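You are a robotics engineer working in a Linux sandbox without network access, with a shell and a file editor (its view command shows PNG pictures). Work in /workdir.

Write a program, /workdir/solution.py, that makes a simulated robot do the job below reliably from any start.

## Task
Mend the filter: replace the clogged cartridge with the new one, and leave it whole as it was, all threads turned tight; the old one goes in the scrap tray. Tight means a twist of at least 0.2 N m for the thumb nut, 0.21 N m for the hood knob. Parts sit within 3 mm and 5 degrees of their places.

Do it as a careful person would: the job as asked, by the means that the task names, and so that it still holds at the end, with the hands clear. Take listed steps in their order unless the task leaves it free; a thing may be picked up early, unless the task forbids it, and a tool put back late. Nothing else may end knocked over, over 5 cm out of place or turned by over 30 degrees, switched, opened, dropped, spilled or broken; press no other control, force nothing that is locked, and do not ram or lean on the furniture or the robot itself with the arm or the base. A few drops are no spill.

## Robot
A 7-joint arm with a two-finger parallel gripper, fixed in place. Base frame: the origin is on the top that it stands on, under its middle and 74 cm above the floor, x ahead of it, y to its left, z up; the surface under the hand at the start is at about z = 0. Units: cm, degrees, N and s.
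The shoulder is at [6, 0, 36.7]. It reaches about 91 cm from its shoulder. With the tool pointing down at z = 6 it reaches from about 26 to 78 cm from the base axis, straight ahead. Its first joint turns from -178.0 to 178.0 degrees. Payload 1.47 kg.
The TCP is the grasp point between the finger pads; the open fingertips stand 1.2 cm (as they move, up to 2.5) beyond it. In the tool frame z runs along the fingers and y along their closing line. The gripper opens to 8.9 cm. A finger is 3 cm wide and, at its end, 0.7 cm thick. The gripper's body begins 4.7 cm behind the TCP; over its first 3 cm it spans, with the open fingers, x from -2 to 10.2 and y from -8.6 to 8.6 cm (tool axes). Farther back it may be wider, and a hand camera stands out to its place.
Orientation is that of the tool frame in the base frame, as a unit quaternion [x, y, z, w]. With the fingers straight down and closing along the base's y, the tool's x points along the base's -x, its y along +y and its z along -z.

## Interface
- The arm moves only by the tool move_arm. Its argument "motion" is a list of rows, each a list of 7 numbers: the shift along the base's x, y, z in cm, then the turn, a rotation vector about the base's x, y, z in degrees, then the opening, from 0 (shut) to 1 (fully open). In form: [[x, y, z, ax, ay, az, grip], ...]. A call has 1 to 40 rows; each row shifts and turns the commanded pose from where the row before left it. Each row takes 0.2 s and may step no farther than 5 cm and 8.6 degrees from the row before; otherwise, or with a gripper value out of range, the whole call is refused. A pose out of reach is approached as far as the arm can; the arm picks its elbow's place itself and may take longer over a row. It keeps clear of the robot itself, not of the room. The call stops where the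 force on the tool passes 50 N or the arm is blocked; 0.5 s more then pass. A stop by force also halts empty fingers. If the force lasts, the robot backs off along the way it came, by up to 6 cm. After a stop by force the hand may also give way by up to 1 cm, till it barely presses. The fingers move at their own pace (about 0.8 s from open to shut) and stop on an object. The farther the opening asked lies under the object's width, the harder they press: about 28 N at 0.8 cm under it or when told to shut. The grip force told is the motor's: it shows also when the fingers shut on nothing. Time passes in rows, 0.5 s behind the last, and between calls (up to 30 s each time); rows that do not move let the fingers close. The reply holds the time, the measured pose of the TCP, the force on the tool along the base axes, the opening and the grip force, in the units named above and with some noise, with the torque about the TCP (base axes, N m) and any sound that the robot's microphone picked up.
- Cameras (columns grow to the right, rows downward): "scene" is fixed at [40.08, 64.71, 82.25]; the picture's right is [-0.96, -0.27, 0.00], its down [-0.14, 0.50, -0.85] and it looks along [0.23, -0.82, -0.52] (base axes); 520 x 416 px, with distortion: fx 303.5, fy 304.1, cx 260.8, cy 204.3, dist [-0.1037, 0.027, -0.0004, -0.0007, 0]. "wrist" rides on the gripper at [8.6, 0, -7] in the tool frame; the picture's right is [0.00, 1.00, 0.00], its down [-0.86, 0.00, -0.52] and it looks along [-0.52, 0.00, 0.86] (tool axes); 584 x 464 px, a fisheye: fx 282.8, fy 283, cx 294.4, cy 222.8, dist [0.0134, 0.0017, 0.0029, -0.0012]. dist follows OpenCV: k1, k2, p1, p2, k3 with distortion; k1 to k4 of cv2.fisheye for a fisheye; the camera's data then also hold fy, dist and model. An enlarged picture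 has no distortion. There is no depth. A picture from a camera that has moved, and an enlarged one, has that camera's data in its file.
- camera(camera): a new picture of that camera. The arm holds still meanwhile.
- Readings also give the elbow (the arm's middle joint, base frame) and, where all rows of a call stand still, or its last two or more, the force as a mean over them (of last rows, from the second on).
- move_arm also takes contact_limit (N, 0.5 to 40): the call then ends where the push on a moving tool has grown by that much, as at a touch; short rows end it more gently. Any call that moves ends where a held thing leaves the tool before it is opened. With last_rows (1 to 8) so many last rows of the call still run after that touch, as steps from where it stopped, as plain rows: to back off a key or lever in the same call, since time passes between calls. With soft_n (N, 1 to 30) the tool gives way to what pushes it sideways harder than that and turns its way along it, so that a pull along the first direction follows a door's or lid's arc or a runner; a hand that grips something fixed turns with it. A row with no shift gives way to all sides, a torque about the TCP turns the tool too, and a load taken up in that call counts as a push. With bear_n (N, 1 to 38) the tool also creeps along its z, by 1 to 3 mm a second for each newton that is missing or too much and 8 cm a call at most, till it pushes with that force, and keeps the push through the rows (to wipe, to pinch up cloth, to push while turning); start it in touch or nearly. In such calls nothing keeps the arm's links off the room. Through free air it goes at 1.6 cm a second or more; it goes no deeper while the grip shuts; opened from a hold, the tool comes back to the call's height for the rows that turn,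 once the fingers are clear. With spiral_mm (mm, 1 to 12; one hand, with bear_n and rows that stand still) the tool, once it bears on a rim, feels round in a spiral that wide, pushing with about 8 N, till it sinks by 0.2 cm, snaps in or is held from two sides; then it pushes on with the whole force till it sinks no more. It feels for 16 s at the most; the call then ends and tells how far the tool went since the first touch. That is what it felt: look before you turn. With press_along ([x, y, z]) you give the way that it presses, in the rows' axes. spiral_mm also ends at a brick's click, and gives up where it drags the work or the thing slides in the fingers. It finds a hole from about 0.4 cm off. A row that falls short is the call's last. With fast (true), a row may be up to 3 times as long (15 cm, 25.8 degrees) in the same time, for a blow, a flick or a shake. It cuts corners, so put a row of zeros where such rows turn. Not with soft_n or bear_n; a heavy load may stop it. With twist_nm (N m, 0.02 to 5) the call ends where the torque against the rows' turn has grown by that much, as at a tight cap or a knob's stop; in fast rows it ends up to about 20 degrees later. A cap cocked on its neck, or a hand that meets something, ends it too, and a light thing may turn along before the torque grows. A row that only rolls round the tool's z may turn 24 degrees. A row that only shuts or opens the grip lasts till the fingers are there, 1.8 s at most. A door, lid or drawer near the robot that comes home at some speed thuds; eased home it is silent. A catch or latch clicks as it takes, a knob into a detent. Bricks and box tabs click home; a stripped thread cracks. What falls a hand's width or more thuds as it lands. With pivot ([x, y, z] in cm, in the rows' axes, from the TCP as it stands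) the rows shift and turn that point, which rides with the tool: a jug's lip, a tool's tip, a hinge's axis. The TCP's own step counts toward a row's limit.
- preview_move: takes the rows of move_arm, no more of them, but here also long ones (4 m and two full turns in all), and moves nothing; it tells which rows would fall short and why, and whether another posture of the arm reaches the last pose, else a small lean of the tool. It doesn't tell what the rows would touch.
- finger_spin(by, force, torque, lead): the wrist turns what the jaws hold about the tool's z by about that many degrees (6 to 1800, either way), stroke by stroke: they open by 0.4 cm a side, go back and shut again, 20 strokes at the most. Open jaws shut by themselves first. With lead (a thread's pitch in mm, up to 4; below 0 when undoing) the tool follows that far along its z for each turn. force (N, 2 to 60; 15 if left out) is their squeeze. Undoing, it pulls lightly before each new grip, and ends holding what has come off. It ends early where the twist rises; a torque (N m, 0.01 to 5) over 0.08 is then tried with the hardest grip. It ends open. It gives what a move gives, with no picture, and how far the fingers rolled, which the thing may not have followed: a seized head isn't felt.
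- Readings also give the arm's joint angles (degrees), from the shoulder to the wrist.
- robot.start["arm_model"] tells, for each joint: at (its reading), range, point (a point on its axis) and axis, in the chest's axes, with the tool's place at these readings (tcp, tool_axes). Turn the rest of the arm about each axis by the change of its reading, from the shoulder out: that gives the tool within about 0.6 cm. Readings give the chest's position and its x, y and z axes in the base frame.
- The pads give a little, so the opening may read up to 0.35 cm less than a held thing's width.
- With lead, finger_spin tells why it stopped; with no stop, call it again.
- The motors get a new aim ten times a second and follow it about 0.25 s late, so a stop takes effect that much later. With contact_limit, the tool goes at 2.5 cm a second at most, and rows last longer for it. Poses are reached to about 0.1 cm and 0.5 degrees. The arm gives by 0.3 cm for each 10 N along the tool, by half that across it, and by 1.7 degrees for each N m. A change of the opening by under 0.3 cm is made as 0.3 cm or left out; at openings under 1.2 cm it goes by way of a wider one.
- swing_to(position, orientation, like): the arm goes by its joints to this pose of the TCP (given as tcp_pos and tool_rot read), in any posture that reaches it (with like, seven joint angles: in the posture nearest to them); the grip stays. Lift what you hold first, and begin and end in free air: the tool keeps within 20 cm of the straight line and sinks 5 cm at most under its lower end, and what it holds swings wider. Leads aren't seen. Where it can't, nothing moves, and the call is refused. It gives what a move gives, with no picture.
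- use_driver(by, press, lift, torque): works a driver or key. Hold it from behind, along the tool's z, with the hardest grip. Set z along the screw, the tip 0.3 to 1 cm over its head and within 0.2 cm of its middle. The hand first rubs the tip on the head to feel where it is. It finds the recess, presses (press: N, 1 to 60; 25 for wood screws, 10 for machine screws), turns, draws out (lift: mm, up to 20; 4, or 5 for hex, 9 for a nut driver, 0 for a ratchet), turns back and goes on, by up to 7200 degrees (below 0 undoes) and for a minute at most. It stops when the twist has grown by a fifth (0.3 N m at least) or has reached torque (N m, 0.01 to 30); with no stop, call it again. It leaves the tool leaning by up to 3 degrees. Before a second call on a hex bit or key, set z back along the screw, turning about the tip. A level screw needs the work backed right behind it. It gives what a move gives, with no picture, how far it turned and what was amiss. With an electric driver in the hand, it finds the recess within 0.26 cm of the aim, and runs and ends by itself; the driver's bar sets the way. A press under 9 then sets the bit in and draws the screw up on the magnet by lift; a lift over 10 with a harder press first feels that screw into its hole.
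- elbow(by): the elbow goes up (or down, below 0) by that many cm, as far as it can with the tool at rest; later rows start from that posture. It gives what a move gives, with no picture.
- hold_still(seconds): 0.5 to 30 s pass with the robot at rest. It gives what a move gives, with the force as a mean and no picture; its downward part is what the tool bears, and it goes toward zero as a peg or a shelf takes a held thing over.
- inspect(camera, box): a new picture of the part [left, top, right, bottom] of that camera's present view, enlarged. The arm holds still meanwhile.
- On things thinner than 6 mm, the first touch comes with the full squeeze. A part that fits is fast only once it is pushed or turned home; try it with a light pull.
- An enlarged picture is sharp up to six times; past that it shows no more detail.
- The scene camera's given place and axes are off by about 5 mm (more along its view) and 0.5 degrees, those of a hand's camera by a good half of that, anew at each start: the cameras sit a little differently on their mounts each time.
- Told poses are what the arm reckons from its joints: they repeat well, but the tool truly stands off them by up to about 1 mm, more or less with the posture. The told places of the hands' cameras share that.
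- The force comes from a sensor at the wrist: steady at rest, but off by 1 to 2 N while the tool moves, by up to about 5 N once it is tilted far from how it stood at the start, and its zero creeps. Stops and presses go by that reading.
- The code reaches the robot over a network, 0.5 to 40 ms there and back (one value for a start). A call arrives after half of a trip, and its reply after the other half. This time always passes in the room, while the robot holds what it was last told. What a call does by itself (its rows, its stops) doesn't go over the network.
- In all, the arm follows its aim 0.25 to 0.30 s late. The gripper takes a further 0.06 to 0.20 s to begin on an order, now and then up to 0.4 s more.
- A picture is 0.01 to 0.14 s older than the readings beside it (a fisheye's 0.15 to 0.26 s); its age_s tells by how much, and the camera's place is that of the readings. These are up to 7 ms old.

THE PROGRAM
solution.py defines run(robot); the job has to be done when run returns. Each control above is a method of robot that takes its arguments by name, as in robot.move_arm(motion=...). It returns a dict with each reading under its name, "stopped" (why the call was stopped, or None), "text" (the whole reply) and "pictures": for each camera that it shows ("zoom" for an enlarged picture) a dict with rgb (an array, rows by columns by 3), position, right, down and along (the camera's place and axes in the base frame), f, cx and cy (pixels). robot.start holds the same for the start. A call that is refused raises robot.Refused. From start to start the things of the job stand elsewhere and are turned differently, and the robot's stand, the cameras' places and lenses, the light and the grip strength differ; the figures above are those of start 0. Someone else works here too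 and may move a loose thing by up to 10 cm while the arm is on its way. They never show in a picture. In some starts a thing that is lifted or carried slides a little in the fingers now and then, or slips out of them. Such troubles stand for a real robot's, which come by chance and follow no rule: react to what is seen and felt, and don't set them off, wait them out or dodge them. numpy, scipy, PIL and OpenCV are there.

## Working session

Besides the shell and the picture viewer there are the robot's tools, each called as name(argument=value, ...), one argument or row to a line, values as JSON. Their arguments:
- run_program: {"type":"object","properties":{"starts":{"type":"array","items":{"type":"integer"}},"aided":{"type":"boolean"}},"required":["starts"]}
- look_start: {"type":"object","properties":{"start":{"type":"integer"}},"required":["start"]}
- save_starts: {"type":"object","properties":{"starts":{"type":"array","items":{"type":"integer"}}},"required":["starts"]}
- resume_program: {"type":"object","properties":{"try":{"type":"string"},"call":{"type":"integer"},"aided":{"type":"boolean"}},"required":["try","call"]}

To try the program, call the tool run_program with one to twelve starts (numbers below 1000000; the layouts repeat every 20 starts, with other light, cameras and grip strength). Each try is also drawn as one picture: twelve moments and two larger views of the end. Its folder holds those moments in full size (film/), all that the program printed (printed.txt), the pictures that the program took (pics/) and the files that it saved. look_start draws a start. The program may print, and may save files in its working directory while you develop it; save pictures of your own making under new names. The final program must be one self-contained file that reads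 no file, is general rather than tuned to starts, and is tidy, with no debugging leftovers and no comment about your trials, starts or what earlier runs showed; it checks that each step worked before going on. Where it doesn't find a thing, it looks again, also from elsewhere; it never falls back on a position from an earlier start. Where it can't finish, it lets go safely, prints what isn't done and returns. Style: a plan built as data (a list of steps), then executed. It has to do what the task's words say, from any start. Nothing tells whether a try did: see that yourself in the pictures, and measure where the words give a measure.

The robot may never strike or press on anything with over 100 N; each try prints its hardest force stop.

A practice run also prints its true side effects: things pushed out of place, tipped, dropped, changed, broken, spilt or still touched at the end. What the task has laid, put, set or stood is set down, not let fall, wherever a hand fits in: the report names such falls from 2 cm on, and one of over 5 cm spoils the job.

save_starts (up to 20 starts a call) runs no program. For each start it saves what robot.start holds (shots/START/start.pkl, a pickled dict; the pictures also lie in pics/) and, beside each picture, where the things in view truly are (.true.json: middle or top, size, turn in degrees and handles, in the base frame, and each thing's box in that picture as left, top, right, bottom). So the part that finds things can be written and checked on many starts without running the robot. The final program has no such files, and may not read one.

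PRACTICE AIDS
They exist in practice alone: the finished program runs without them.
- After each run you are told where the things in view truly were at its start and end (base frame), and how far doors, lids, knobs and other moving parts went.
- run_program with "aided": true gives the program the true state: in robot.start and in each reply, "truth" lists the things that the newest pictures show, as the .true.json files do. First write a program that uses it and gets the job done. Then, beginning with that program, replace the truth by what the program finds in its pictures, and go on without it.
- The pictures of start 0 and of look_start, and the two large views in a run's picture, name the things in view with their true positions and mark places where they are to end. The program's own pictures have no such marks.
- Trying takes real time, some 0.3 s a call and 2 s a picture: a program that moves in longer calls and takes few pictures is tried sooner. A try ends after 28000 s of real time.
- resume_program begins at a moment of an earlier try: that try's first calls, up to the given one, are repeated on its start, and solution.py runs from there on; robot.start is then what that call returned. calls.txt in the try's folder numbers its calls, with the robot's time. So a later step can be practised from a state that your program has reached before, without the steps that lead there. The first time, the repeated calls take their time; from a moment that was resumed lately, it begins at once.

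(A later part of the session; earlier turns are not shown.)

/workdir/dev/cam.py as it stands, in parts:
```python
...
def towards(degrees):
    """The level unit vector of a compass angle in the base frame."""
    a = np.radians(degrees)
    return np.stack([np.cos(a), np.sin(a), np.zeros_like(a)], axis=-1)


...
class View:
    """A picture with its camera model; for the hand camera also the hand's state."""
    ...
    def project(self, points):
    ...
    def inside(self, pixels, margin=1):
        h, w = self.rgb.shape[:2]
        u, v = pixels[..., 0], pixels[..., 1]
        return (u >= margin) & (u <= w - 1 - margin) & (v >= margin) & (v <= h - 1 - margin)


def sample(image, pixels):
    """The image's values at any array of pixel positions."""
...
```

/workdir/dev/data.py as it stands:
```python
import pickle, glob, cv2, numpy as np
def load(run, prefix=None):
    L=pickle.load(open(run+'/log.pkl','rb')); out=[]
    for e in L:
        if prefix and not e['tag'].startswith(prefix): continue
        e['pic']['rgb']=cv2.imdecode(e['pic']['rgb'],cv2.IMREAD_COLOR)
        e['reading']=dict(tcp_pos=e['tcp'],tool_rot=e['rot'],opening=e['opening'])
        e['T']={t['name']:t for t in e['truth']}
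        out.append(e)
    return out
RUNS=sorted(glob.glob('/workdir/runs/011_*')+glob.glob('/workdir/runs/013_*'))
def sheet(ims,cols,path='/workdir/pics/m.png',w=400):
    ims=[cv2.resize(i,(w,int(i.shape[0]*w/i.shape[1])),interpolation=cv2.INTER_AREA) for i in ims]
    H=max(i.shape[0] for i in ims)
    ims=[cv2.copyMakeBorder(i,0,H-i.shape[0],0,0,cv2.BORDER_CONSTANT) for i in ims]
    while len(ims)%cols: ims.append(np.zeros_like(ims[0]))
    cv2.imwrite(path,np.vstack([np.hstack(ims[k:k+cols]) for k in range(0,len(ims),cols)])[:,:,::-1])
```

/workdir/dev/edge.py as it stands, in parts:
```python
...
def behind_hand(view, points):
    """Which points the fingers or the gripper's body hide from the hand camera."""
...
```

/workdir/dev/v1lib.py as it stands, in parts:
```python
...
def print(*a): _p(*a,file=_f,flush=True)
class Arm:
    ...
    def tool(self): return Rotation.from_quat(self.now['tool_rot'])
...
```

View /workdir/pics/m.png

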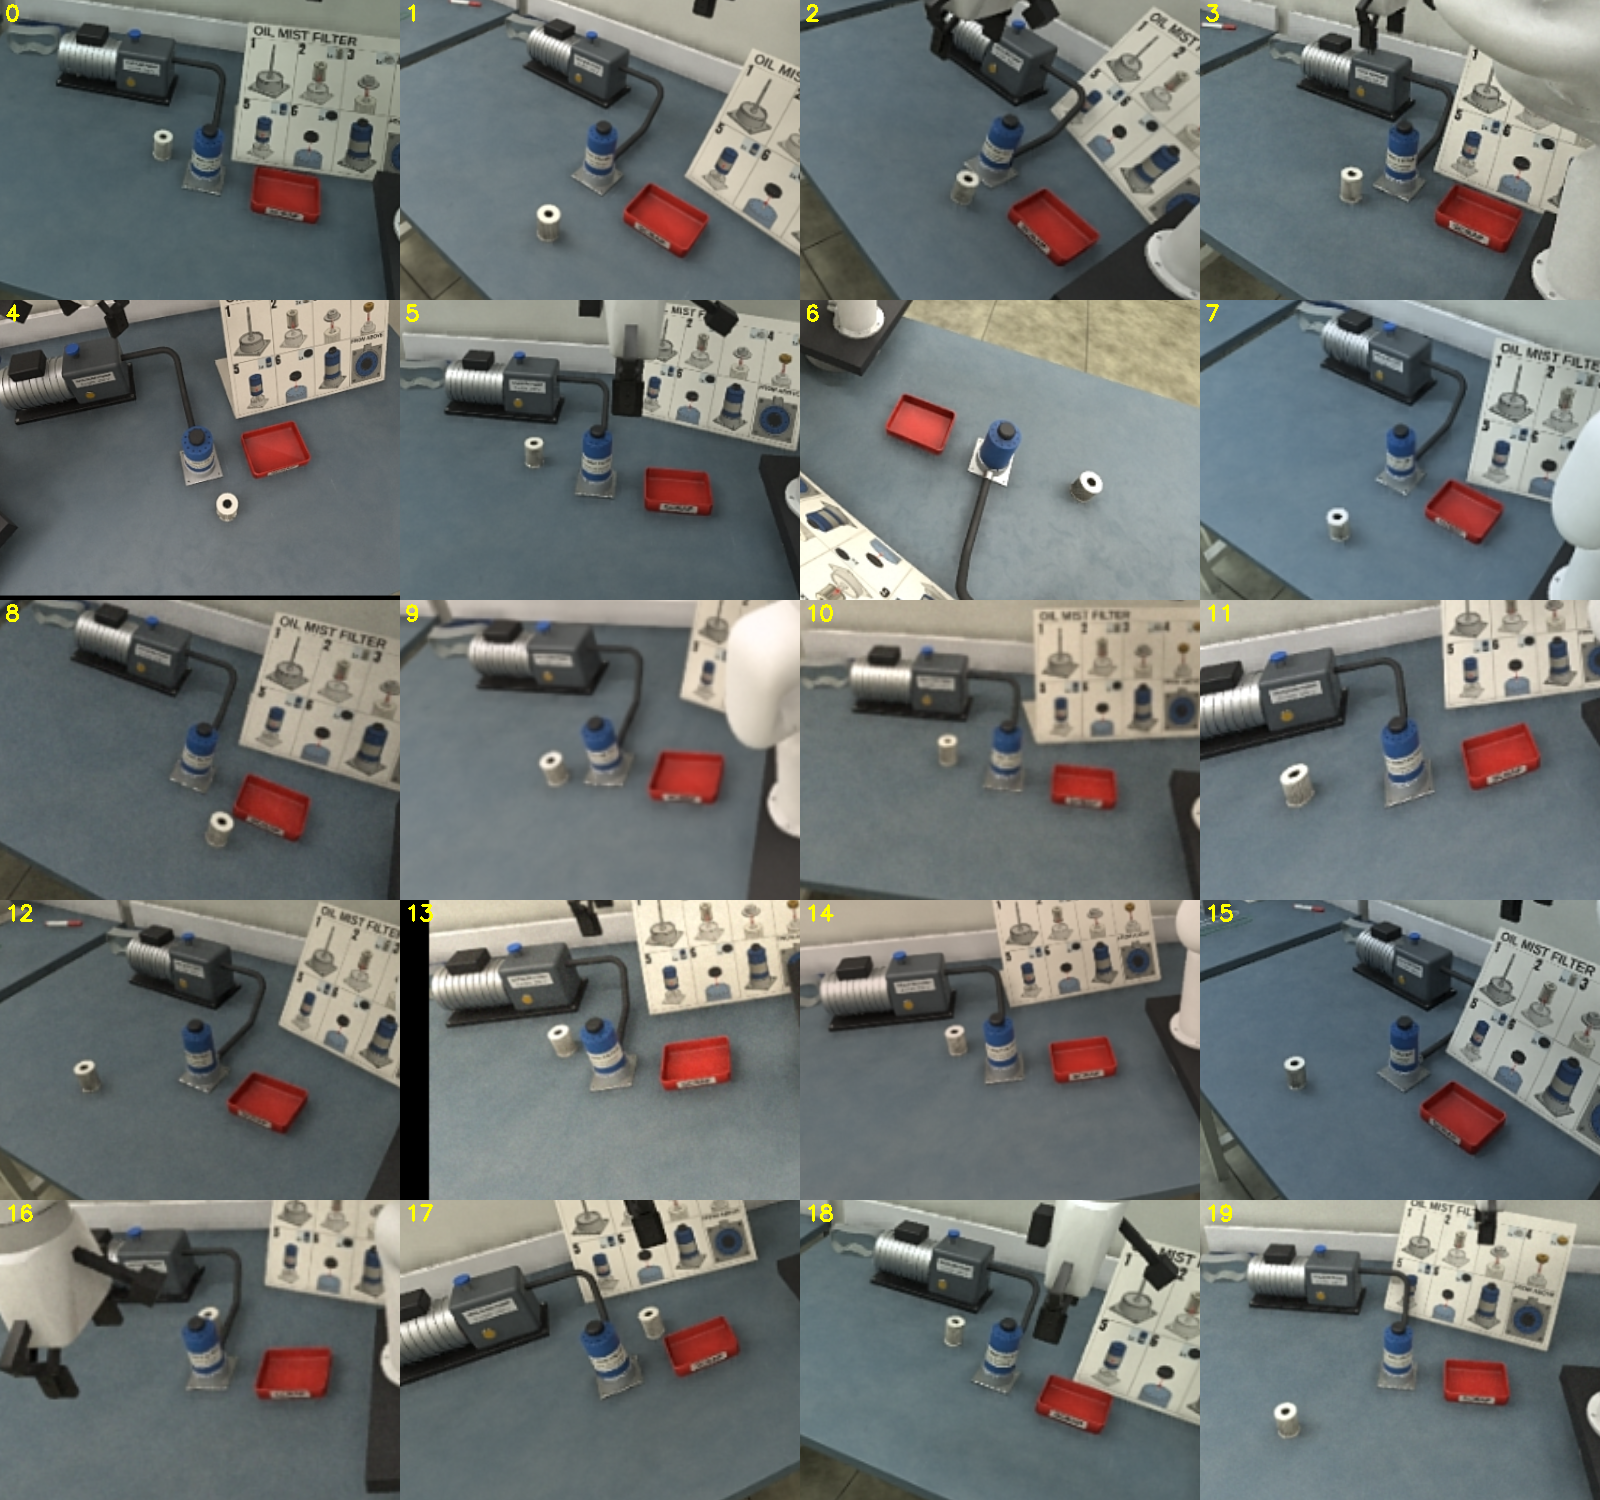

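```bash
cd /workdir; cat > /tmp/a.py <<'E'
exec(open('dev/cam.py').read()); exec(open('dev/data.py').read())
ims=[]
for run in [RUNS[2],RUNS[3],RUNS[8],RUNS[13]]:
    print(run)
    for e in load(run,'survey'): ims.append(e['pic']['rgb'])
sheet(ims,3,w=560)
E
python3 /tmp/a.py
```

```text
/workdir/runs/011_start4
/workdir/runs/013_start10
/workdir/runs/013_start17
/workdir/runs/013_start8
```

View /workdir/pics/m.png

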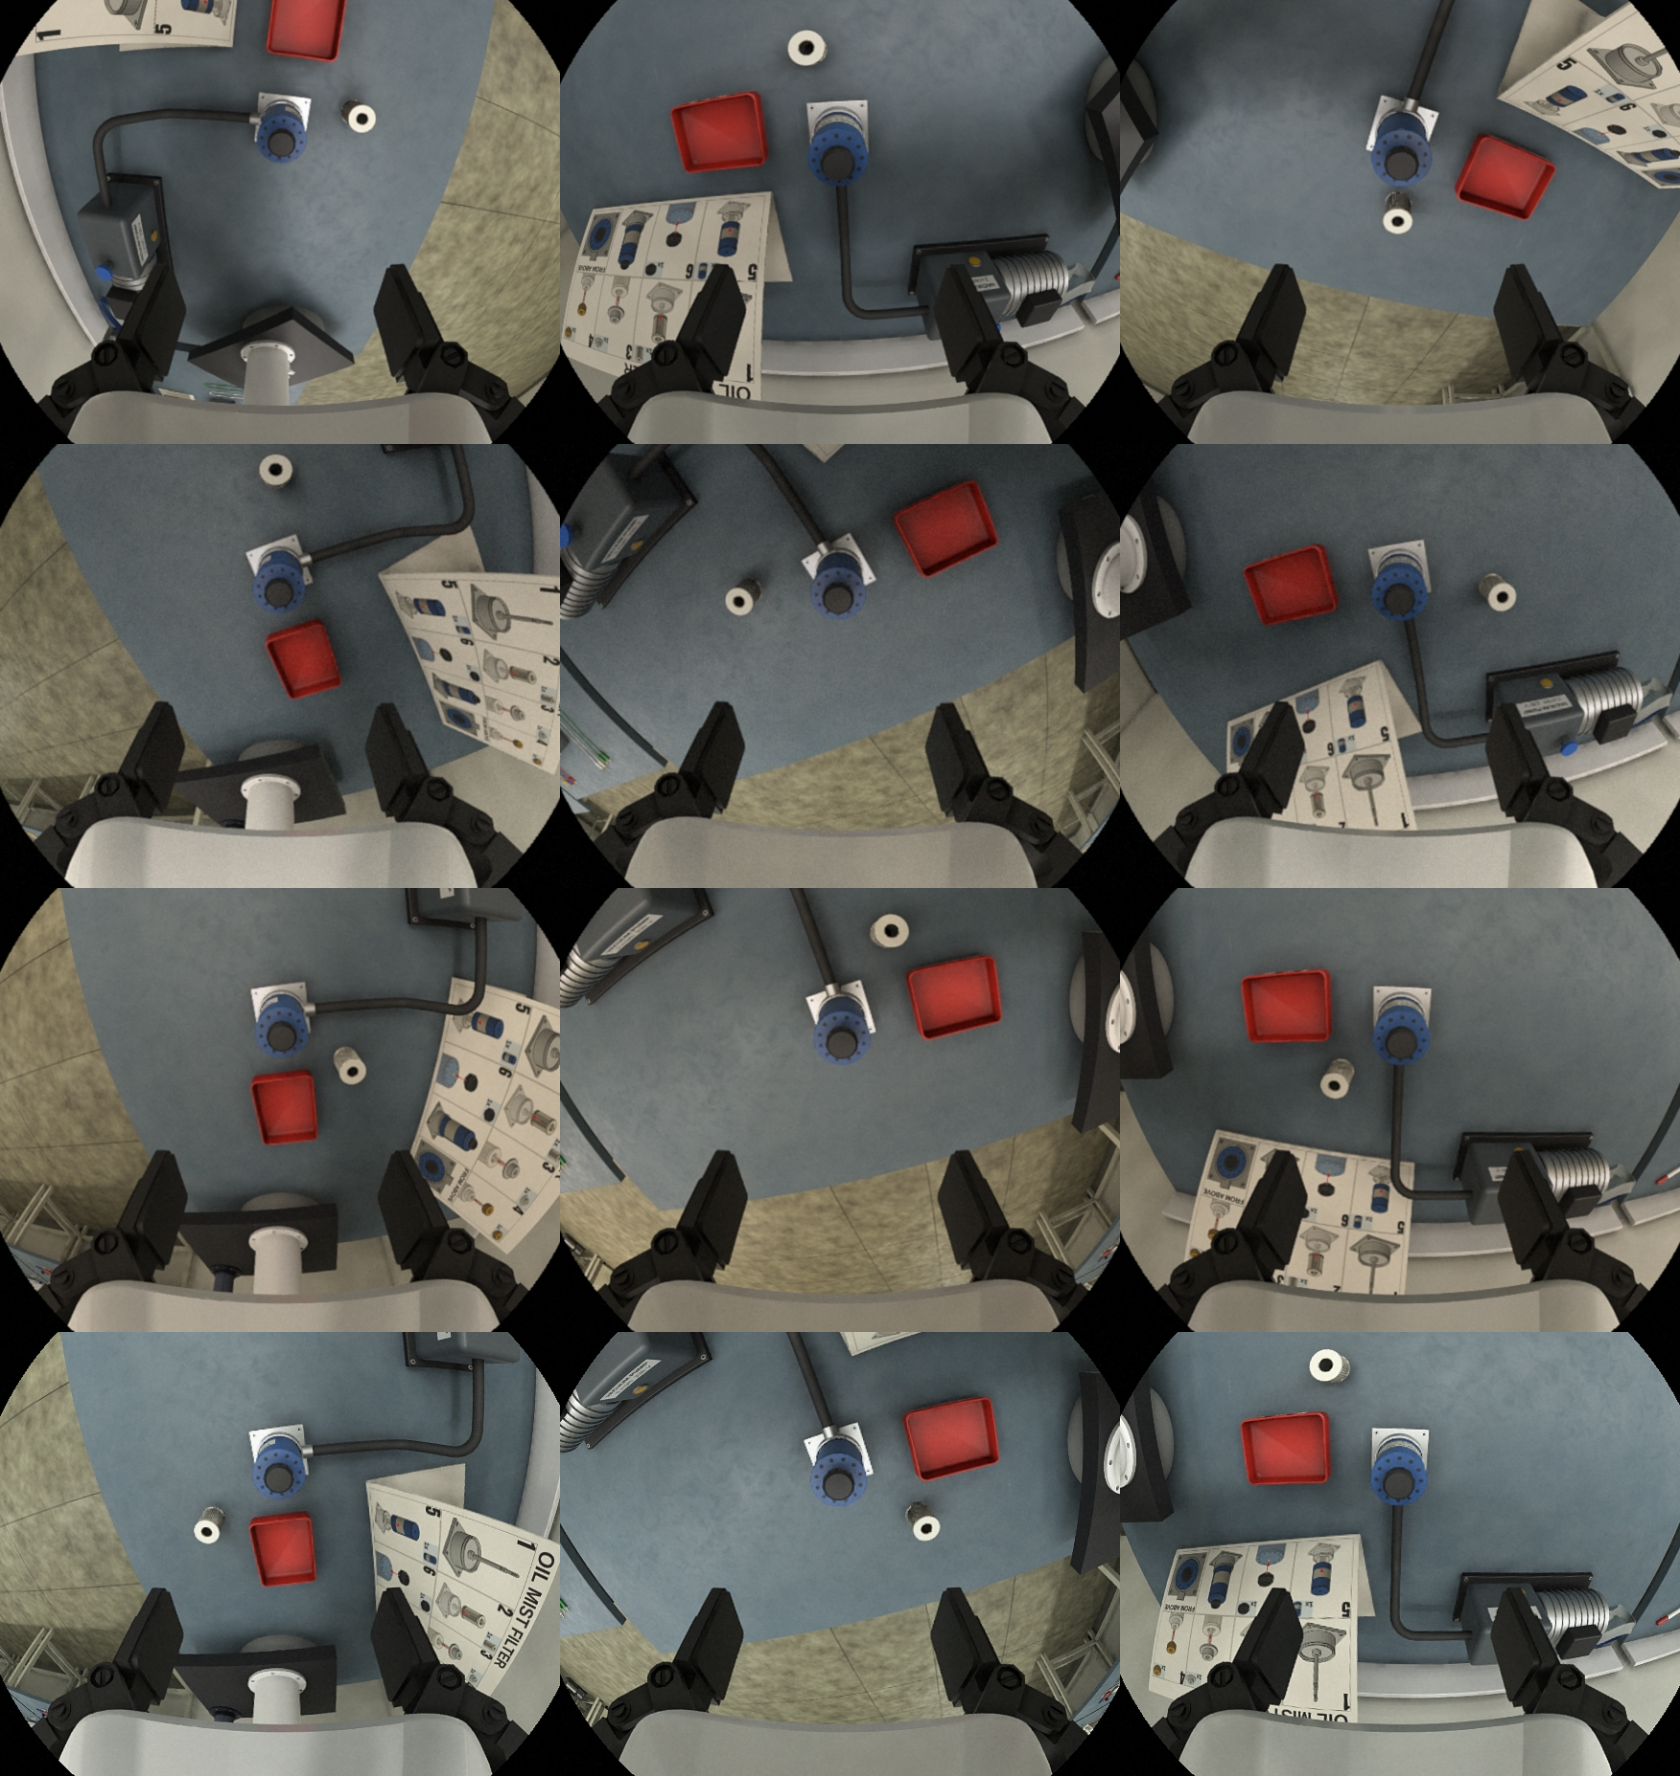

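```bash
cd /workdir; grep -h -E "SLID|SLIP|MOVED|MISSED" runs/01[1-3]*/printed.txt | cut -c1-200; for r in runs/013*; do echo $r $(grep shut $r/dbg.txt | head -2 | sed -E 's/.* o ([0-9.]+) gf ([0-9.]+).*/\1,\2/') $(grep undo $r/dbg.txt | head -1 | sed -E 's/.*T (\[[^]]*\]).*/\1/') n_undo $(grep -c undo $r/dbg.txt) n_screw $(grep -c screw $r/dbg.txt); done; grep -h "TRUTH hand" runs/013*/dbg.txt | awk '{$1=$1};1' | cut -d' ' -f3,4,12- | sort | head -70
```

```text
MISSED new cartridge [ 59.3 -21.5] {'name': 'new cartridge', 'centre': [54.2, -27.7, 2.8], 'size': [4.0, 4.0, 5.5], 'yaw': 30.0, 'tilt': 0, 'foot_top_z': [0.0, 5.5]}
SLID thumb nut [ 0.21 -0.02] tilt 0
SLID filter hood [ 0.07 -0.18] tilt 0
SLID filter hood [0.   0.25] tilt 0
runs/013_start10 3.16,27.8 3.16,18.3 [0.06, 0.05, -0.03] n_undo 26 n_screw 24
runs/013_start11 3.16,27.5 3.16,18.4 [0.02, 0.0, 0.04] n_undo 26 n_screw 25
runs/013_start12 3.18,27.9 3.18,18.3 [0.03, -0.02, 0.02] n_undo 26 n_screw 25
runs/013_start13 3.2,27.6 3.2,18.5 [0.03, -0.02, 0.0] n_undo 26 n_screw 26
runs/013_start15 3.19,27.4 3.19,18.4 [0.03, 0.0, 0.02] n_undo 26 n_screw 25
runs/013_start17 3.16,27.7 3.16,18.1 [-0.05, -0.02, -0.03] n_undo 26 n_screw 13
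runs/013_start3 3.16,27.6 3.16,17.6 [0.07, 0.01, 0.0] n_undo 26 n_screw 25
runs/013_start5 3.08,27.5 3.08,17.9 [0.04, -0.02, 0.01] n_undo 26 n_screw 25
runs/013_start6 3.15,27.7 3.15,17.9 [-0.02, 0.01, -0.02] n_undo 26 n_screw 25
runs/013_start7 3.12,27.4 3.12,17.9 [-0.02, -0.04, 0.03] n_undo 26 n_screw 24
runs/013_start8 3.17,27.3 3.17,18.0 [0.02, 0.01, -0.03] n_undo 26 n_screw 26
runs/013_start9 3.08,27.9 3.08,18.2 [0.0, 0.02, -0.01] n_undo 26 n_screw 0
clamp disc tilt 0 rel [ 0.01 -0.01 2.15]
clamp disc tilt 0 rel [ 0.11 -0.01 2.19]
clamp disc tilt 0 rel [-0.01 0.06 2.18]
clamp disc tilt 0 rel [-0.04 0.06 2.13]
clamp disc tilt 0 rel [-0.06 0.04 2.23]
clamp disc tilt 0 rel [-0.09 -0.07 2.24]
clamp disc tilt 0 rel [0.02 0.02 2.16]
clamp disc tilt 0 rel [0.03 0.01 2.21]
clamp disc tilt 0 rel [0.05 0.04 2.17]
clamp disc tilt 0 rel [0.05 0.05 2.12]
clamp disc tilt 0 rel [0.05 0.05 2.17]
clamp disc tilt 0 rel [0.1 0.05 2.2 ]
filter hood tilt 0 rel [ 0. -0. 3.83]
filter hood tilt 0 rel [ 0. -0.01 4.2 ]
filter hood tilt 0 rel [ 0.03 -0. 3.94]
filter hood tilt 0 rel [ 0.06 -0.05 3.82]
filter hood tilt 0 rel [-0.02 0.06 3.9 ]
filter hood tilt 0 rel [-0.09 -0.08 3.86]
filter hood tilt 0 rel [0.01 0.01 3.83]
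filter hood tilt 0 rel [0.02 0.03 3.85]
filter hood tilt 0 rel [0.04 0.03 3.83]
filter hood tilt 0 rel [0.06 0.03 3.79]
filter hood tilt 0 rel [0.07 0.01 3.77]
hood knob tilt 0 rel [ 0.04 -0. 1.94]
hood knob tilt 0 rel [-0.01 0.02 1.92]
hood knob tilt 0 rel [-0.07 0.07 1.92]
hood knob tilt 0 rel [-0.08 -0.01 1.96]
hood knob tilt 0 rel [-0.1 -0.02 1.89]
hood knob tilt 0 rel [-0.14 0.01 2.01]
hood knob tilt 0 rel [-0.16 0.03 1.88]
hood knob tilt 1 rel [ 0.1 -0.02 1.97]
hood knob tilt 1 rel [0. 0.04 2.02]
hood knob tilt 1 rel [0.04 0.08 1.95]
new cartridge tilt 0 rel [ 0.04 -0.04 3.27]
new cartridge tilt 0 rel [ 0.06 -0.01 3.25]
new cartridge tilt 0 rel [ 0.06 -0.02 3.25]
new cartridge tilt 0 rel [ 0.06 -0.04 3.19]
new cartridge tilt 0 rel [ 0.08 -0.08 3.34]
new cartridge tilt 0 rel [-0.04 0.09 3.29]
new cartridge tilt 0 rel [-0.11 0.03 3.24]
new cartridge tilt 0 rel [-0.12 0.02 3.28]
new cartridge tilt 0 rel [0.01 0.01 3.29]
new cartridge tilt 0 rel [0.01 0.03 3.24]
new cartridge tilt 0 rel [0.09 0.06 3.19]
new cartridge tilt 0 rel [0.15 0. 3.25]
thumb nut tilt 0 rel [ 0.21 -0.04 2.08]
thumb nut tilt 0 rel [-0.01 -0.05 2.08]
thumb nut tilt 0 rel [0. 0. 2.09]
thumb nut tilt 0 rel [0. 0.04 1.98]
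thumb nut tilt 0 rel [0.11 0.01 2.08]
thumb nut tilt 1 rel [ 0.09 -0.05 2.03]
thumb nut tilt 1 rel [-0.02 -0.01 2.04]
thumb nut tilt 1 rel [-0.09 -0. 2.09]
thumb nut tilt 1 rel [0. 0.03 2.04]
thumb nut tilt 1 rel [0.03 0.01 2.03]
thumb nut tilt 1 rel [0.05 0.01 2.12]
```

```bash
cd /workdir; cat > /tmp/a.py <<'E'
exec(open('dev/cam.py').read()); exec(open('dev/data.py').read())
ims=[]
for run in [RUNS[3],RUNS[7],RUNS[13]]:
    for tag in ('bench hood knob','bench thumb nut','bench clamp disc','bench clogged','bench new','bench filter'):
        ims.append(load(run,tag)[-1]['pic']['rgb'])
    for tag in ('hand hood knob','hand thumb nut','hand clamp disc','rod clogged','hand new','hand filter'):
        ims.append(load(run,tag)[-1]['pic']['rgb'])
sheet(ims,6,w=260)
E
python3 /tmp/a.py
```

```text
(no output)
```

View /workdir/pics/m.png

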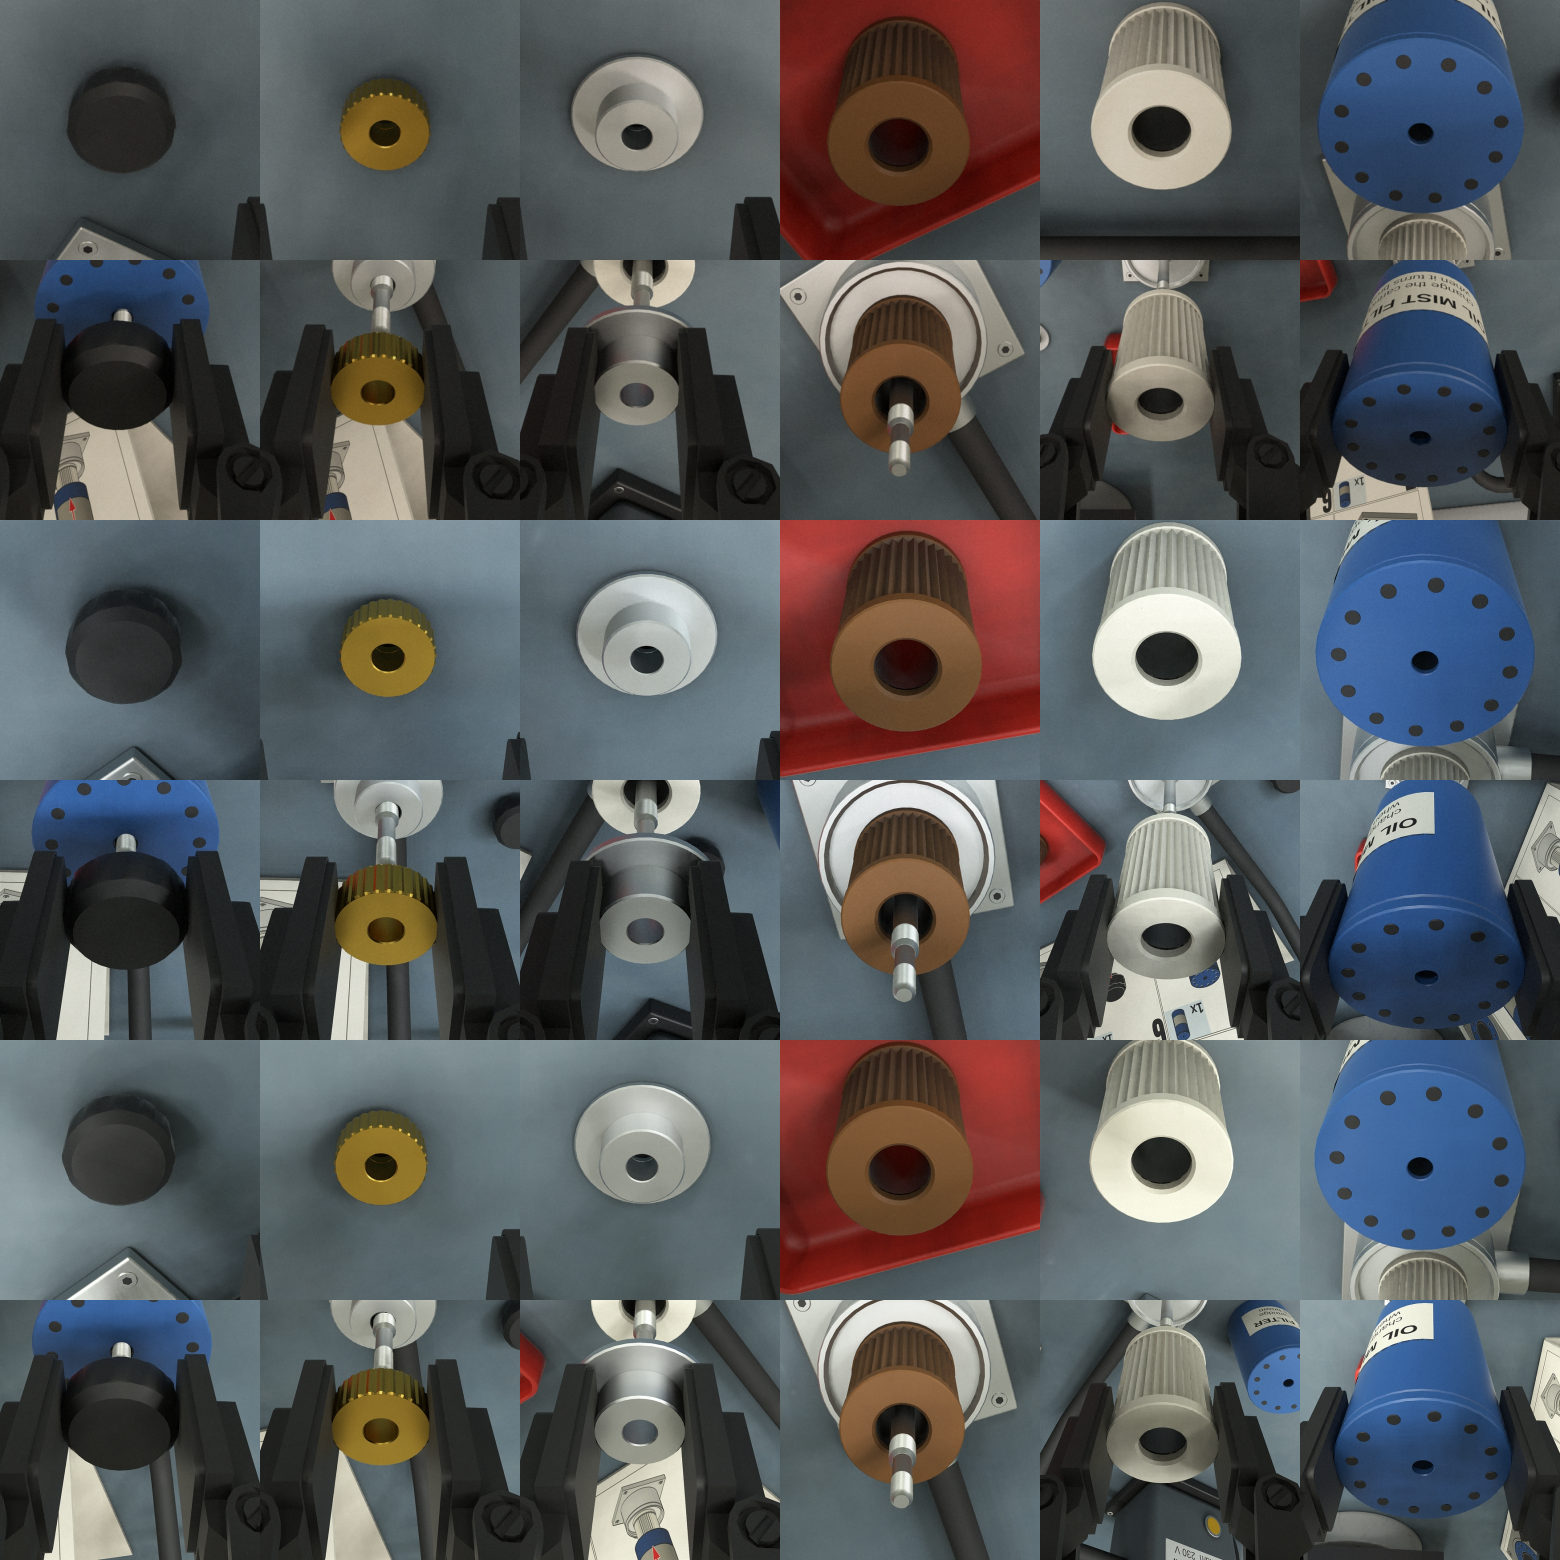

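```bash
cd /workdir; cat > /tmp/a.py <<'E'
exec(open('dev/cam.py').read()); exec(open('dev/data.py').read()); exec(open('dev/edge.py').read())
M=pickle.load(open('dev/mounts.pkl','rb'))
D={'hood knob':(1.0,1.9),'thumb nut':(.85,1.4),'clamp disc':(.85,1.4),'new cartridge':(1.4,5.5),'clogged cartridge':(1.4,5.5),'filter hood':(1.4,9.1)}
S={k:[] for k in list(D)+['bench','tray']}
def feat(c):
    l=np.log(np.array(c,float)+8); return np.array([l.mean(),l[0]-l[2],l[1]-(l[0]+l[2])/2])
for run in RUNS:
    for e in load(run,'find'):
        v=View(e['pic'],e['reading'],M[run][:6])
        b=np.median(v.rgb[20:250,120:460].reshape(-1,3),axis=0); S['bench'].append(feat(b))
        for n,(r,h) in D.items():
            if n not in e['T']: continue
            p=np.array(e['T'][n]['centre'])+[0,0,h/2]+r*towards(np.arange(0,360,30.))
            if behind_hand(v,p).any() or not v.inside(v.project(p),30).all() or p[0,2]>h+1: continue
            S[n].append(feat(np.median(sample(v.rgb,v.project(p)),axis=0))-feat(b))
        if 'scrap tray' in e['T']:
            p=np.array(e['T']['scrap tray']['centre'])+[0,0,-1]+3.5*towards(np.arange(0,360,30.))
            if not(behind_hand(v,p).any() or not v.inside(v.project(p),30).all()): S['tray'].append(feat(np.median(sample(v.rgb,v.project(p)),axis=0))-feat(b))
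for n,s in S.items():
    print(n,len(s),[np.round(np.percentile(np.array(s)[:,k],[0,10,50,90,100]),2).tolist() for k in range(3)])
E
python3 /tmp/a.py
```

```text
hood knob 52 [[-0.97, -0.91, -0.62, -0.37, 0.53], [-0.03, 0.11, 0.17, 0.2, 0.23], [-0.04, -0.03, -0.01, 0.01, 0.03]]
thumb nut 34 [[-0.54, -0.4, -0.1, 0.25, 0.45], [0.83, 1.04, 1.18, 1.28, 1.3], [0.18, 0.26, 0.29, 0.32, 0.34]]
clamp disc 23 [[0.18, 0.31, 0.54, 0.64, 0.92], [-0.01, 0.11, 0.15, 0.19, 0.21], [-0.04, -0.02, -0.01, 0.01, 0.03]]
new cartridge 15 [[0.46, 0.55, 0.61, 0.78, 0.85], [0.03, 0.16, 0.23, 0.25, 0.27], [-0.05, -0.02, -0.0, 0.02, 0.03]]
clogged cartridge 43 [[-0.79, -0.66, -0.46, -0.28, 0.07], [0.65, 0.83, 0.92, 0.96, 1.34], [-0.23, -0.02, 0.03, 0.05, 0.07]]
filter hood 22 [[-0.34, -0.3, -0.23, -0.1, 0.26], [-0.77, -0.75, -0.68, -0.57, -0.44], [-0.06, -0.04, -0.02, -0.01, 0.01]]
bench 68 [[4.37, 4.5, 4.84, 4.99, 5.12], [-0.28, -0.2, -0.12, -0.02, 0.04], [-0.01, 0.01, 0.03, 0.05, 0.05]]
tray 40 [[-1.03, -0.9, -0.74, -0.59, -0.08], [0.48, 1.19, 1.35, 1.46, 1.55], [-0.53, -0.5, -0.46, -0.37, -0.05]]
```

save_starts(
  starts=[900,901,902,903,904,905,906,907,908,909,910,911,912,913,914,915,916,917,918,919],
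)

```text
shots/900: start.pkl, pics/000_scene.true.json, pics/000_wrist.true.json
shots/901: start.pkl, pics/000_scene.true.json, pics/000_wrist.true.json
shots/902: start.pkl, pics/000_scene.true.json, pics/000_wrist.true.json
shots/903: start.pkl, pics/000_scene.true.json, pics/000_wrist.true.json
shots/904: start.pkl, pics/000_scene.true.json, pics/000_wrist.true.json
shots/905: start.pkl, pics/000_scene.true.json, pics/000_wrist.true.json
shots/906: start.pkl, pics/000_scene.true.json, pics/000_wrist.true.json
shots/907: start.pkl, pics/000_scene.true.json, pics/000_wrist.true.json
shots/908: start.pkl, pics/000_scene.true.json, pics/000_wrist.true.json
shots/909: start.pkl, pics/000_scene.true.json, pics/000_wrist.true.json
shots/910: start.pkl, pics/000_scene.true.json, pics/000_wrist.true.json
shots/911: start.pkl, pics/000_scene.true.json, pics/000_wrist.true.json
shots/912: start.pkl, pics/000_scene.true.json, pics/000_wrist.true.json
shots/913: start.pkl, pics/000_scene.true.json, pics/000_wrist.true.json
shots/914: start.pkl, pics/000_scene.true.json, pics/000_wrist.true.json
shots/915: start.pkl, pics/000_scene.true.json, pics/000_wrist.true.json
shots/916: start.pkl, pics/000_scene.true.json, pics/000_wrist.true.json
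shots/917: start.pkl, pics/000_scene.true.json, pics/000_wrist.true.json
shots/918: start.pkl, pics/000_scene.true.json, pics/000_wrist.true.json
shots/919: start.pkl, pics/000_scene.true.json, pics/000_wrist.true.json
```

```bash
mkdir -p /workdir/src; cd /workdir/src; cat > s0.py <<'E'
"""Replaces the clogged cartridge of an oil mist filter.

Lengths are in cm and angles in degrees. Places are in the base frame, with z counted from the bench.
A heading is the compass angle of the tool's x, the side that carries the hand camera.
"""
from dataclasses import dataclass

import cv2
import numpy as np
from scipy import ndimage
from scipy.optimize import least_squares
from scipy.spatial.transform import Rotation


@dataclass(frozen=True)
class Part:
    """A round part. Heights are counted from its foot."""
    name: str
    tone: tuple         # lightness, warmth and greenness against the bench
    height: float
    drums: tuple        # radius, from, to
    rings: tuple        # radius, height: further circles on the top or bottom face
    width: float        # where the fingers hold it
    hold: float         # height of the TCP while they do
    seat: float         # height of its foot in the whole filter
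    pitch: float = 0.0  # of its thread
    tight: float = 0.0  # N m

    @property
    def radius(self):
        return max(drum[0] for drum in self.drums)


KNOB = Part("hood knob", (-0.65, 0.17, 0.0), 1.9, ((0.9, 0, 0.6), (1.58, 0.6, 1.6)),
            ((1.33, 1.9), (0.4, 0)), 3.2, 2.9, 12.1, 0.1, 0.21)
HOOD = Part("filter hood", (-0.25, -0.68, -0.02), 9.1, ((2.9, 0, 9.0),),
            ((0.37, 9.1), (2.7, 0)), 5.8, 8.5, 3.0)
NUT = Part("thumb nut", (-0.15, 1.15, 0.29), 1.4, ((0.87, 0, 0.4), (1.28, 0.4, 1.4)),
           ((0.44, 1.4), (0.5, 0)), 2.6, 2.8, 9.9, 0.125, 0.2)
DISC = Part("clamp disc", (0.5, 0.15, 0.0), 1.4, ((2.0, 0, 0.3), (1.2, 0.3, 1.4)),
            ((0.445, 1.4), (0.52, 0)), 2.4, 2.95, 8.5)
OLD = Part("clogged cartridge", (-0.5, 0.9, 0.03), 5.5, ((2.0, 0, 5.5),),
           ((0.84, 5.5), (0.84, 0)), 4.0, 6.0, 3.0)
NEW = Part("new cartridge", (0.6, 0.23, 0.0), 5.5, OLD.drums, OLD.rings, 4.0, 6.0, 3.0)

TRAY_TONE = (-0.75, 1.35, -0.46)
TRAY_FLOOR, TRAY_RIM = 0.4, 3.0
ROD_TOP = 12.9
HOOD_TOP = HOOD.seat + HOOD.height
VENT_RING = 2.31
FULL_OPENING = 8.9
UP = np.array([0.0, 0.0, 1.0])


class Trouble(Exception):
    """A step that cannot be finished."""


class Slipped(Exception):
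    """The held part has left the fingers."""


E
cat > s1.py <<'E'
# ---------------------------------------------------------------- geometry

def unit(v):
    return v / np.maximum(np.linalg.norm(v, axis=-1, keepdims=True), 1e-9)


def towards(degrees):
    """The level unit vector of a compass angle."""
    a = np.radians(degrees)
    return np.stack([np.cos(a), np.sin(a), np.zeros_like(a)], axis=-1)


def bearing(v):
    return float(np.degrees(np.arctan2(v[1], v[0])))


def wrap(degrees, period=360):
    return (degrees + period / 2) % period - period / 2


def at_height(point, z):
    return np.array([point[0], point[1], z], float)


def apart(a, b):
    """The level distance between points."""
    return np.linalg.norm(np.asarray(a)[..., :2] - np.asarray(b)[..., :2], axis=-1)


def lean(axis):
    return float(np.degrees(np.arccos(np.clip(axis[2], -1, 1))))


def level_grid(middle, reach, step):
    ticks = np.arange(-reach, reach + step / 2, step)
    return middle + np.stack(np.meshgrid(ticks, ticks, [0.0], indexing="ij"), axis=-1)[:, :, 0]


def tool_turn(heading, pitch=0.0):
    """The tool's orientation: fingers down at pitch 0, the camera's side raised by a pitch above 0."""
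    return Rotation.from_euler("ZYX", [heading, -pitch, 180], degrees=True)


def finger_reach(opening):
    """How far the fingertips stand beyond the TCP."""
    return float(np.interp(opening, [0, 1.8, 3.0, 4.5, 6.3, 8.9], [2.5, 2.53, 2.49, 2.37, 2.05, 1.24]))


# ---------------------------------------------------------------- pictures

class View:
    """A picture with its camera model and, for the hand camera, the hand's state."""

    def __init__(self, picture, level=0.0, hand=None, mount=None):
        self.picture, self.level, self.rgb = picture, level, picture["rgb"]
        self.focal = np.array([picture["f"], picture.get("fy", picture["f"])])
        self.centre = np.array([picture["cx"], picture["cy"]])
        self.dist = np.array(picture.get("dist", np.zeros(5)), float)
        self.fisheye = picture.get("model") == "fisheye"
        self.tcp, self.tool, self.opening = hand or (None, None, None)
        self.set_mount(mount)

    def set_mount(self, mount):
        """Corrects the camera's told pose by a shift and a turn in the tool's axes."""
        self.pos = np.array(self.picture["position"], float) - self.level * UP
        self.axes = np.array([self.picture[k] for k in ("right", "down", "along")], float)
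        if mount is not None:
            self.pos = self.pos + self.tool.apply(mount[:3])
            self.axes = Rotation.from_rotvec(self.tool.apply(mount[3:])).apply(self.axes)

    def project(self, points):
        local = (np.asarray(points, float) - self.pos) @ self.axes.T
        xy, depth, k = local[..., :2], local[..., 2:], self.dist
        if self.fisheye:
            off = np.maximum(np.linalg.norm(xy, axis=-1, keepdims=True), 1e-9)
            angle = np.minimum(np.arctan2(off, depth), 1.6)
            xy = xy / off * angle * np.polyval([k[3], k[2], k[1], k[0], 1], angle ** 2)
        else:
            xy = xy / np.maximum(depth, 1e-3)
            if k.any():
                r2 = np.minimum((xy ** 2).sum(axis=-1, keepdims=True), 1.5)
                xy = xy * np.polyval([k[4], k[1], k[0], 1], r2)
        return xy * self.focal + self.centre

    def rays(self, pixels):
        xy = (np.asarray(pixels, float) - self.centre) / self.focal
        k = self.dist
        bend = [k[3], k[2], k[1], k[0], 1] if self.fisheye else [k[4], k[1], k[0], 1]
        seen = np.maximum(np.linalg.norm(xy, axis=-1, keepdims=True), 1e-9)
        true = seen
        for _ in range(8):
            true = seen / np.polyval(bend, true ** 2)
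        angle = true if self.fisheye else np.arctan(true)
        return np.concatenate([xy / seen * np.sin(angle), np.cos(angle)], axis=-1) @ self.axes

    def on_plane(self, pixels, point, normal=UP):
        rays = self.rays(pixels)
        slope = rays @ normal
        slope = np.where(np.abs(slope) < 1e-6, 1e-6, slope)
        return self.pos + rays * (np.dot(point - self.pos, normal) / slope)[..., None]

    def scale(self, point):
        """Pixels to the centimetre at a point."""
        return self.focal[0] / np.linalg.norm(point - self.pos)

    def inside(self, pixels, margin=1):
        h, w = self.rgb.shape[:2]
        u, v = pixels[..., 0], pixels[..., 1]
        within = (u >= margin) & (u <= w - 1 - margin) & (v >= margin) & (v <= h - 1 - margin)
        if self.fisheye:
            within &= np.linalg.norm(pixels - self.centre, axis=-1) < 0.49 * w
        return within

    def hidden(self, points):
        """Which points the fingers or the gripper's body hide from the hand camera."""
        hidden = np.zeros(points.shape[:-1], bool)
        if self.tool is None:
            return hidden
        to_tool = self.tool.as_matrix()
        eye = (self.pos - self.tcp) @ to_tool
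        span = (points - self.pos) @ to_tool
        span = np.where(np.abs(span) < 1e-9, 1e-9, span)
        half, tip = self.opening / 2, finger_reach(self.opening)
        blocks = [([-2.5, -7.5, -12], [2.6, 7.5, -4.3])]
        for side in (-1, 1):
            for wide, outer, end in ((1.6, 1.3, tip + 0.1), (1.6, 2.6, tip - 2.6), (1.8, 4.5, tip - 4.8)):
                y0, y1 = sorted((side * (half + 0.1), side * (half + outer)))
                blocks.append(([-wide, y0, -6], [wide, y1, end]))
        for low, high in blocks:
            a, b = (np.array(low) - eye) / span, (np.array(high) - eye) / span
            enter, leave = np.minimum(a, b).max(axis=-1), np.maximum(a, b).min(axis=-1)
            hidden |= (enter < leave) & (enter < 1) & (leave > 0)
        return hidden

    def shows(self, points):
        return self.inside(self.project(points), 3) & ~self.hidden(points)

    def read(self, image, points):
        """An image's values where points of the room appear in it."""
        return sample(image, self.project(points))


def sample(image, pixels):
    """An image's values at any array of pixel positions."""
    flat = np.asarray(pixels, np.float32).reshape(-1, 2)
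    rows = -(-len(flat) // 1024)
    padded = np.zeros((rows * 1024, 2), np.float32)
    padded[:len(flat)] = np.clip(flat, -1e4, 1e4)
    out = cv2.remap(image, padded.reshape(rows, 1024, 2), None, cv2.INTER_LINEAR, borderMode=cv2.BORDER_REPLICATE)
    return out.reshape(rows * 1024, -1)[:len(flat)].reshape(np.shape(pixels)[:-1] + image.shape[2:])


E
cat > s2.py <<'E'
# ---------------------------------------------------------------- colours

def tones(view, blur=0.8):
    """Lightness, warmth and greenness of each pixel, as logarithms."""
    smooth = cv2.GaussianBlur(view.rgb.astype(np.float32), (0, 0), blur)
    r, g, b = np.moveaxis(np.log(smooth + 8), -1, 0)
    return np.dstack([(r + g + b) / 3, r - b, g - (r + b) / 2])


def bench_points(view, middle):
    """Points round a place that a view shows; most of them are bare bench."""
    points = level_grid(at_height(middle, 0), 16, 1).reshape(-1, 3)
    return points[view.shows(points)]


def bench_tones(view, middle, blur=0.8):
    """The tones of a picture against those of the bench, which takes out light and colour cast."""
    image, points = tones(view, blur), bench_points(view, middle)
    if len(points) < 50:
        return image - np.median(image.reshape(-1, 3), axis=0)
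    return image - np.median(view.read(image, points), axis=0)


def likeness(image, tone):
    """From 0 to 1, how well each pixel has the tone."""
    tone = np.array(tone, np.float32)
    coloured = abs(tone[1]) > 0.5
    spread = np.array([0.9, 0.4, 0.16] if coloured else [0.4, 0.17, 0.09], np.float32)
    return np.exp(-0.5 * (((image - tone) / spread) ** 2).sum(axis=-1) ** 2)


def bare_bench(view, middle):
    """The mask of the bare bench: the smooth area of its colour that spreads round a place."""
    image = bench_tones(view, middle, 1.2)
    slope = np.hypot(*(cv2.Sobel(image[..., 0], cv2.CV_32F, *d, ksize=1) for d in ((1, 0), (0, 1)))) / 2
    plain = (slope < 0.035) & (np.abs(image) < [1.0, 0.25, 0.08]).all(axis=-1) & (image[..., 0] < 0.55)
    plain = ndimage.binary_opening(plain, iterations=2)
    labels, count = ndimage.label(plain)
    u, v = np.round(view.project(bench_points(view, middle))).astype(int).T
    hits = np.bincount(labels[v, u], minlength=count + 1)
    hits[0] = 0
    return (hits > max(0.06 * len(u), 20))[labels]


def hood_guesses(views):
    """Places where the pictures show a blue patch of the hood's size, the likeliest first."""
    bluish = []
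    for view in views:
        image = tones(view)
        bluish.append(np.clip((np.median(image[..., 1]) - image[..., 1] - 0.45) / 0.4, 0, 1).astype(np.float32))
    places = level_grid(np.array([10.0, 0, 0]), 70, 1)
    workable = (np.abs(apart(places, np.zeros(3)) - 52) < 26) & (places[..., 0] > -20)
    places = places[workable][:, None]
    ring = towards(np.arange(0, 360, 45.0))
    body = places + np.concatenate([2.2 * ring + HOOD_TOP * UP, 1.5 * ring + (HOOD_TOP - 2) * UP])
    votes, voters = 0, 0
    for view, blue in zip(views, bluish):
        seen = view.shows(body)
        votes = votes + (view.read(blue, body) * seen).mean(axis=1)
        voters = voters + seen.mean(axis=1)
    score, guesses = votes / (voters + 0.5), []
    while score.max() > 0.1 and len(guesses) < 3:
        guesses.append(at_height(places[score.argmax(), 0], HOOD_TOP))
        score = score * (apart(places[:, 0], guesses[-1]) > 7)
    return guesses


E
cat dev/dots.py 2>/dev/null; cd ..; cat > dev/lib.py <<'E'
import glob
for _f in sorted(glob.glob('/workdir/src/s*.py')): exec(compile(open(_f).read(),_f,'exec'))
exec(open('/workdir/dev/data.py').read())
MOUNTS=pickle.load(open('/workdir/dev/mounts.pkl','rb'))
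def mk(e,run): return View(e['pic'],0.0,(np.array(e['tcp']),Rotation.from_quat(e['rot']),e['opening']),MOUNTS[run][:6])
E
cat > /tmp/a.py <<'E'
exec(open('dev/lib.py').read())
import json,time
for s in list(range(20))+list(range(900,920)):
    st=pickle.load(open(f'shots/{s}/start.pkl','rb'))
    T={t['name']:t for t in json.load(open(f'shots/{s}/pics/000_scene.true.json'))['things']}
    F=T['filter hood']['centre']
    V=[View(st['pictures']['scene']),View(st['pictures']['wrist'],0,(np.array(st['tcp_pos']),Rotation.from_quat(st['tool_rot']),st['opening']))]
    t=time.time()
    print(s,[[round(float(apart(g,F)),1) for g in hood_guesses(v)] for v in (V,V[:1],V[1:])],round(time.time()-t,2))
E
python3 /tmp/a.py
```

```text
0 [[1.0, 7.8], [2.2], [4.2]] 0.45
1 [[1.4], [1.4], [3.6]] 0.4
2 [[0.0, 47.0, 30.0], [0.0, 30.0, 47.0], [1.4, 47.0, 28.1]] 0.42
3 [[0.0], [2.2, 12.5], [0.0]] 0.42
4 [[1.1, 38.7, 64.8], [1.1, 42.6, 64.8], [1.2, 38.7]] 0.4
5 [[1.0, 40.9], [4.0, 12.0, 40.9], [1.4]] 0.41
6 [[0.0], [3.2], [1.4]] 0.4
7 [[1.4], [1.4], [2.8]] 0.4
8 [[1.0, 6.4], [1.0], [4.2]] 0.41
9 [[1.4], [1.0], [2.8]] 0.42
10 [[1.4, 46.9], [1.4], [46.9, 8.1, 40.4]] 0.4
11 [[2.0, 5.8, 9.1], [2.0, 9.1], [5.8, 45.9]] 0.4
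12 [[1.0, 7.8], [1.4], [4.2]] 0.38
13 [[1.4], [1.4], []] 0.39
14 [[1.4], [1.0, 6.1], [2.8, 41.0]] 0.44
15 [[1.0, 32.2], [1.0, 32.6, 9.2], [3.2]] 0.48
16 [[1.4], [1.4], [1.0]] 0.47
17 [[1.4], [2.2, 10.2], [1.4]] 0.46
18 [[1.4, 42.2, 8.2], [1.4, 10.2, 42.2], [1.4, 23.8]] 0.44
19 [[0.0, 32.6], [2.0, 26.9], [3.2, 32.6, 30.4]] 0.41
900 [[2.0, 5.7], [3.0], [4.2]] 0.42
901 [[1.0], [1.4], [1.0]] 0.39
902 [[1.0, 39.6, 44.7], [1.0, 44.7], [39.6]] 0.41
903 [[0.0, 41.2, 32.7], [0.0, 41.2, 32.7], []] 0.41
904 [[0.2, 35.5, 7.3], [0.8, 38.7, 66.7], [4.2, 33.6, 2.9]] 0.4
905 [[1.0, 38.0], [3.2, 38.0, 11.0], [2.8]] 0.41
906 [[3.0], [3.0], []] 0.41
907 [[1.0], [4.1], [1.4]] 0.42
908 [[1.0, 36.4, 43.5], [1.0, 36.4, 43.5], [2.0]] 0.41
909 [[1.4, 38.9, 8.5], [1.0, 9.1, 38.9], [4.2]] 0.41
910 [[1.4, 5.8, 10.0], [1.4, 10.0, 40.2], [3.6]] 0.41
911 [[2.2, 5.0], [2.2], [3.6]] 0.38
912 [[2.2, 6.4], [2.2, 9.2, 36.7], [4.2]] 0.46
913 [[2.8, 9.9, 36.9], [2.8, 36.9, 9.9], [1.4, 9.2, 22.2]] 0.45
914 [[1.0], [2.8], [2.8]] 0.45
915 [[1.0, 31.4], [1.0, 30.9], [2.0, 31.4]] 0.45
916 [[1.4], [1.4], [1.4]] 0.47
917 [[1.0, 36.4, 37.8], [0.0, 8.2, 36.4], [2.0]] 0.41
918 [[1.0], [2.2, 11.0], [1.4, 23.8]] 0.4
919 [[1.4, 30.5, 26.2], [2.0, 11.0, 27.7], [1.4, 30.5, 29.0]] 0.4
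```

```bash
cd /workdir; cat > /tmp/a.py <<'E'
exec(open('dev/lib.py').read())
ims=[]
for run in [RUNS[2],RUNS[3],RUNS[8],RUNS[12]]:
    E=load(run,'survey'); F=np.array(E[0]['T']['filter hood']['centre'])
    s=int(run.split('start')[1]); st=pickle.load(open(f'shots/{s}/start.pkl','rb'))
    for v in [mk(e,run) for e in E]+[View(st['pictures']['scene'])]:
        m=bare_bench(v,F); im=v.rgb.copy(); im[m]=(im[m]*0.5+[0,110,0]).astype(np.uint8); ims.append(im)
sheet(ims,4,w=420)
E
python3 /tmp/a.py
```

```text
(no output)
```

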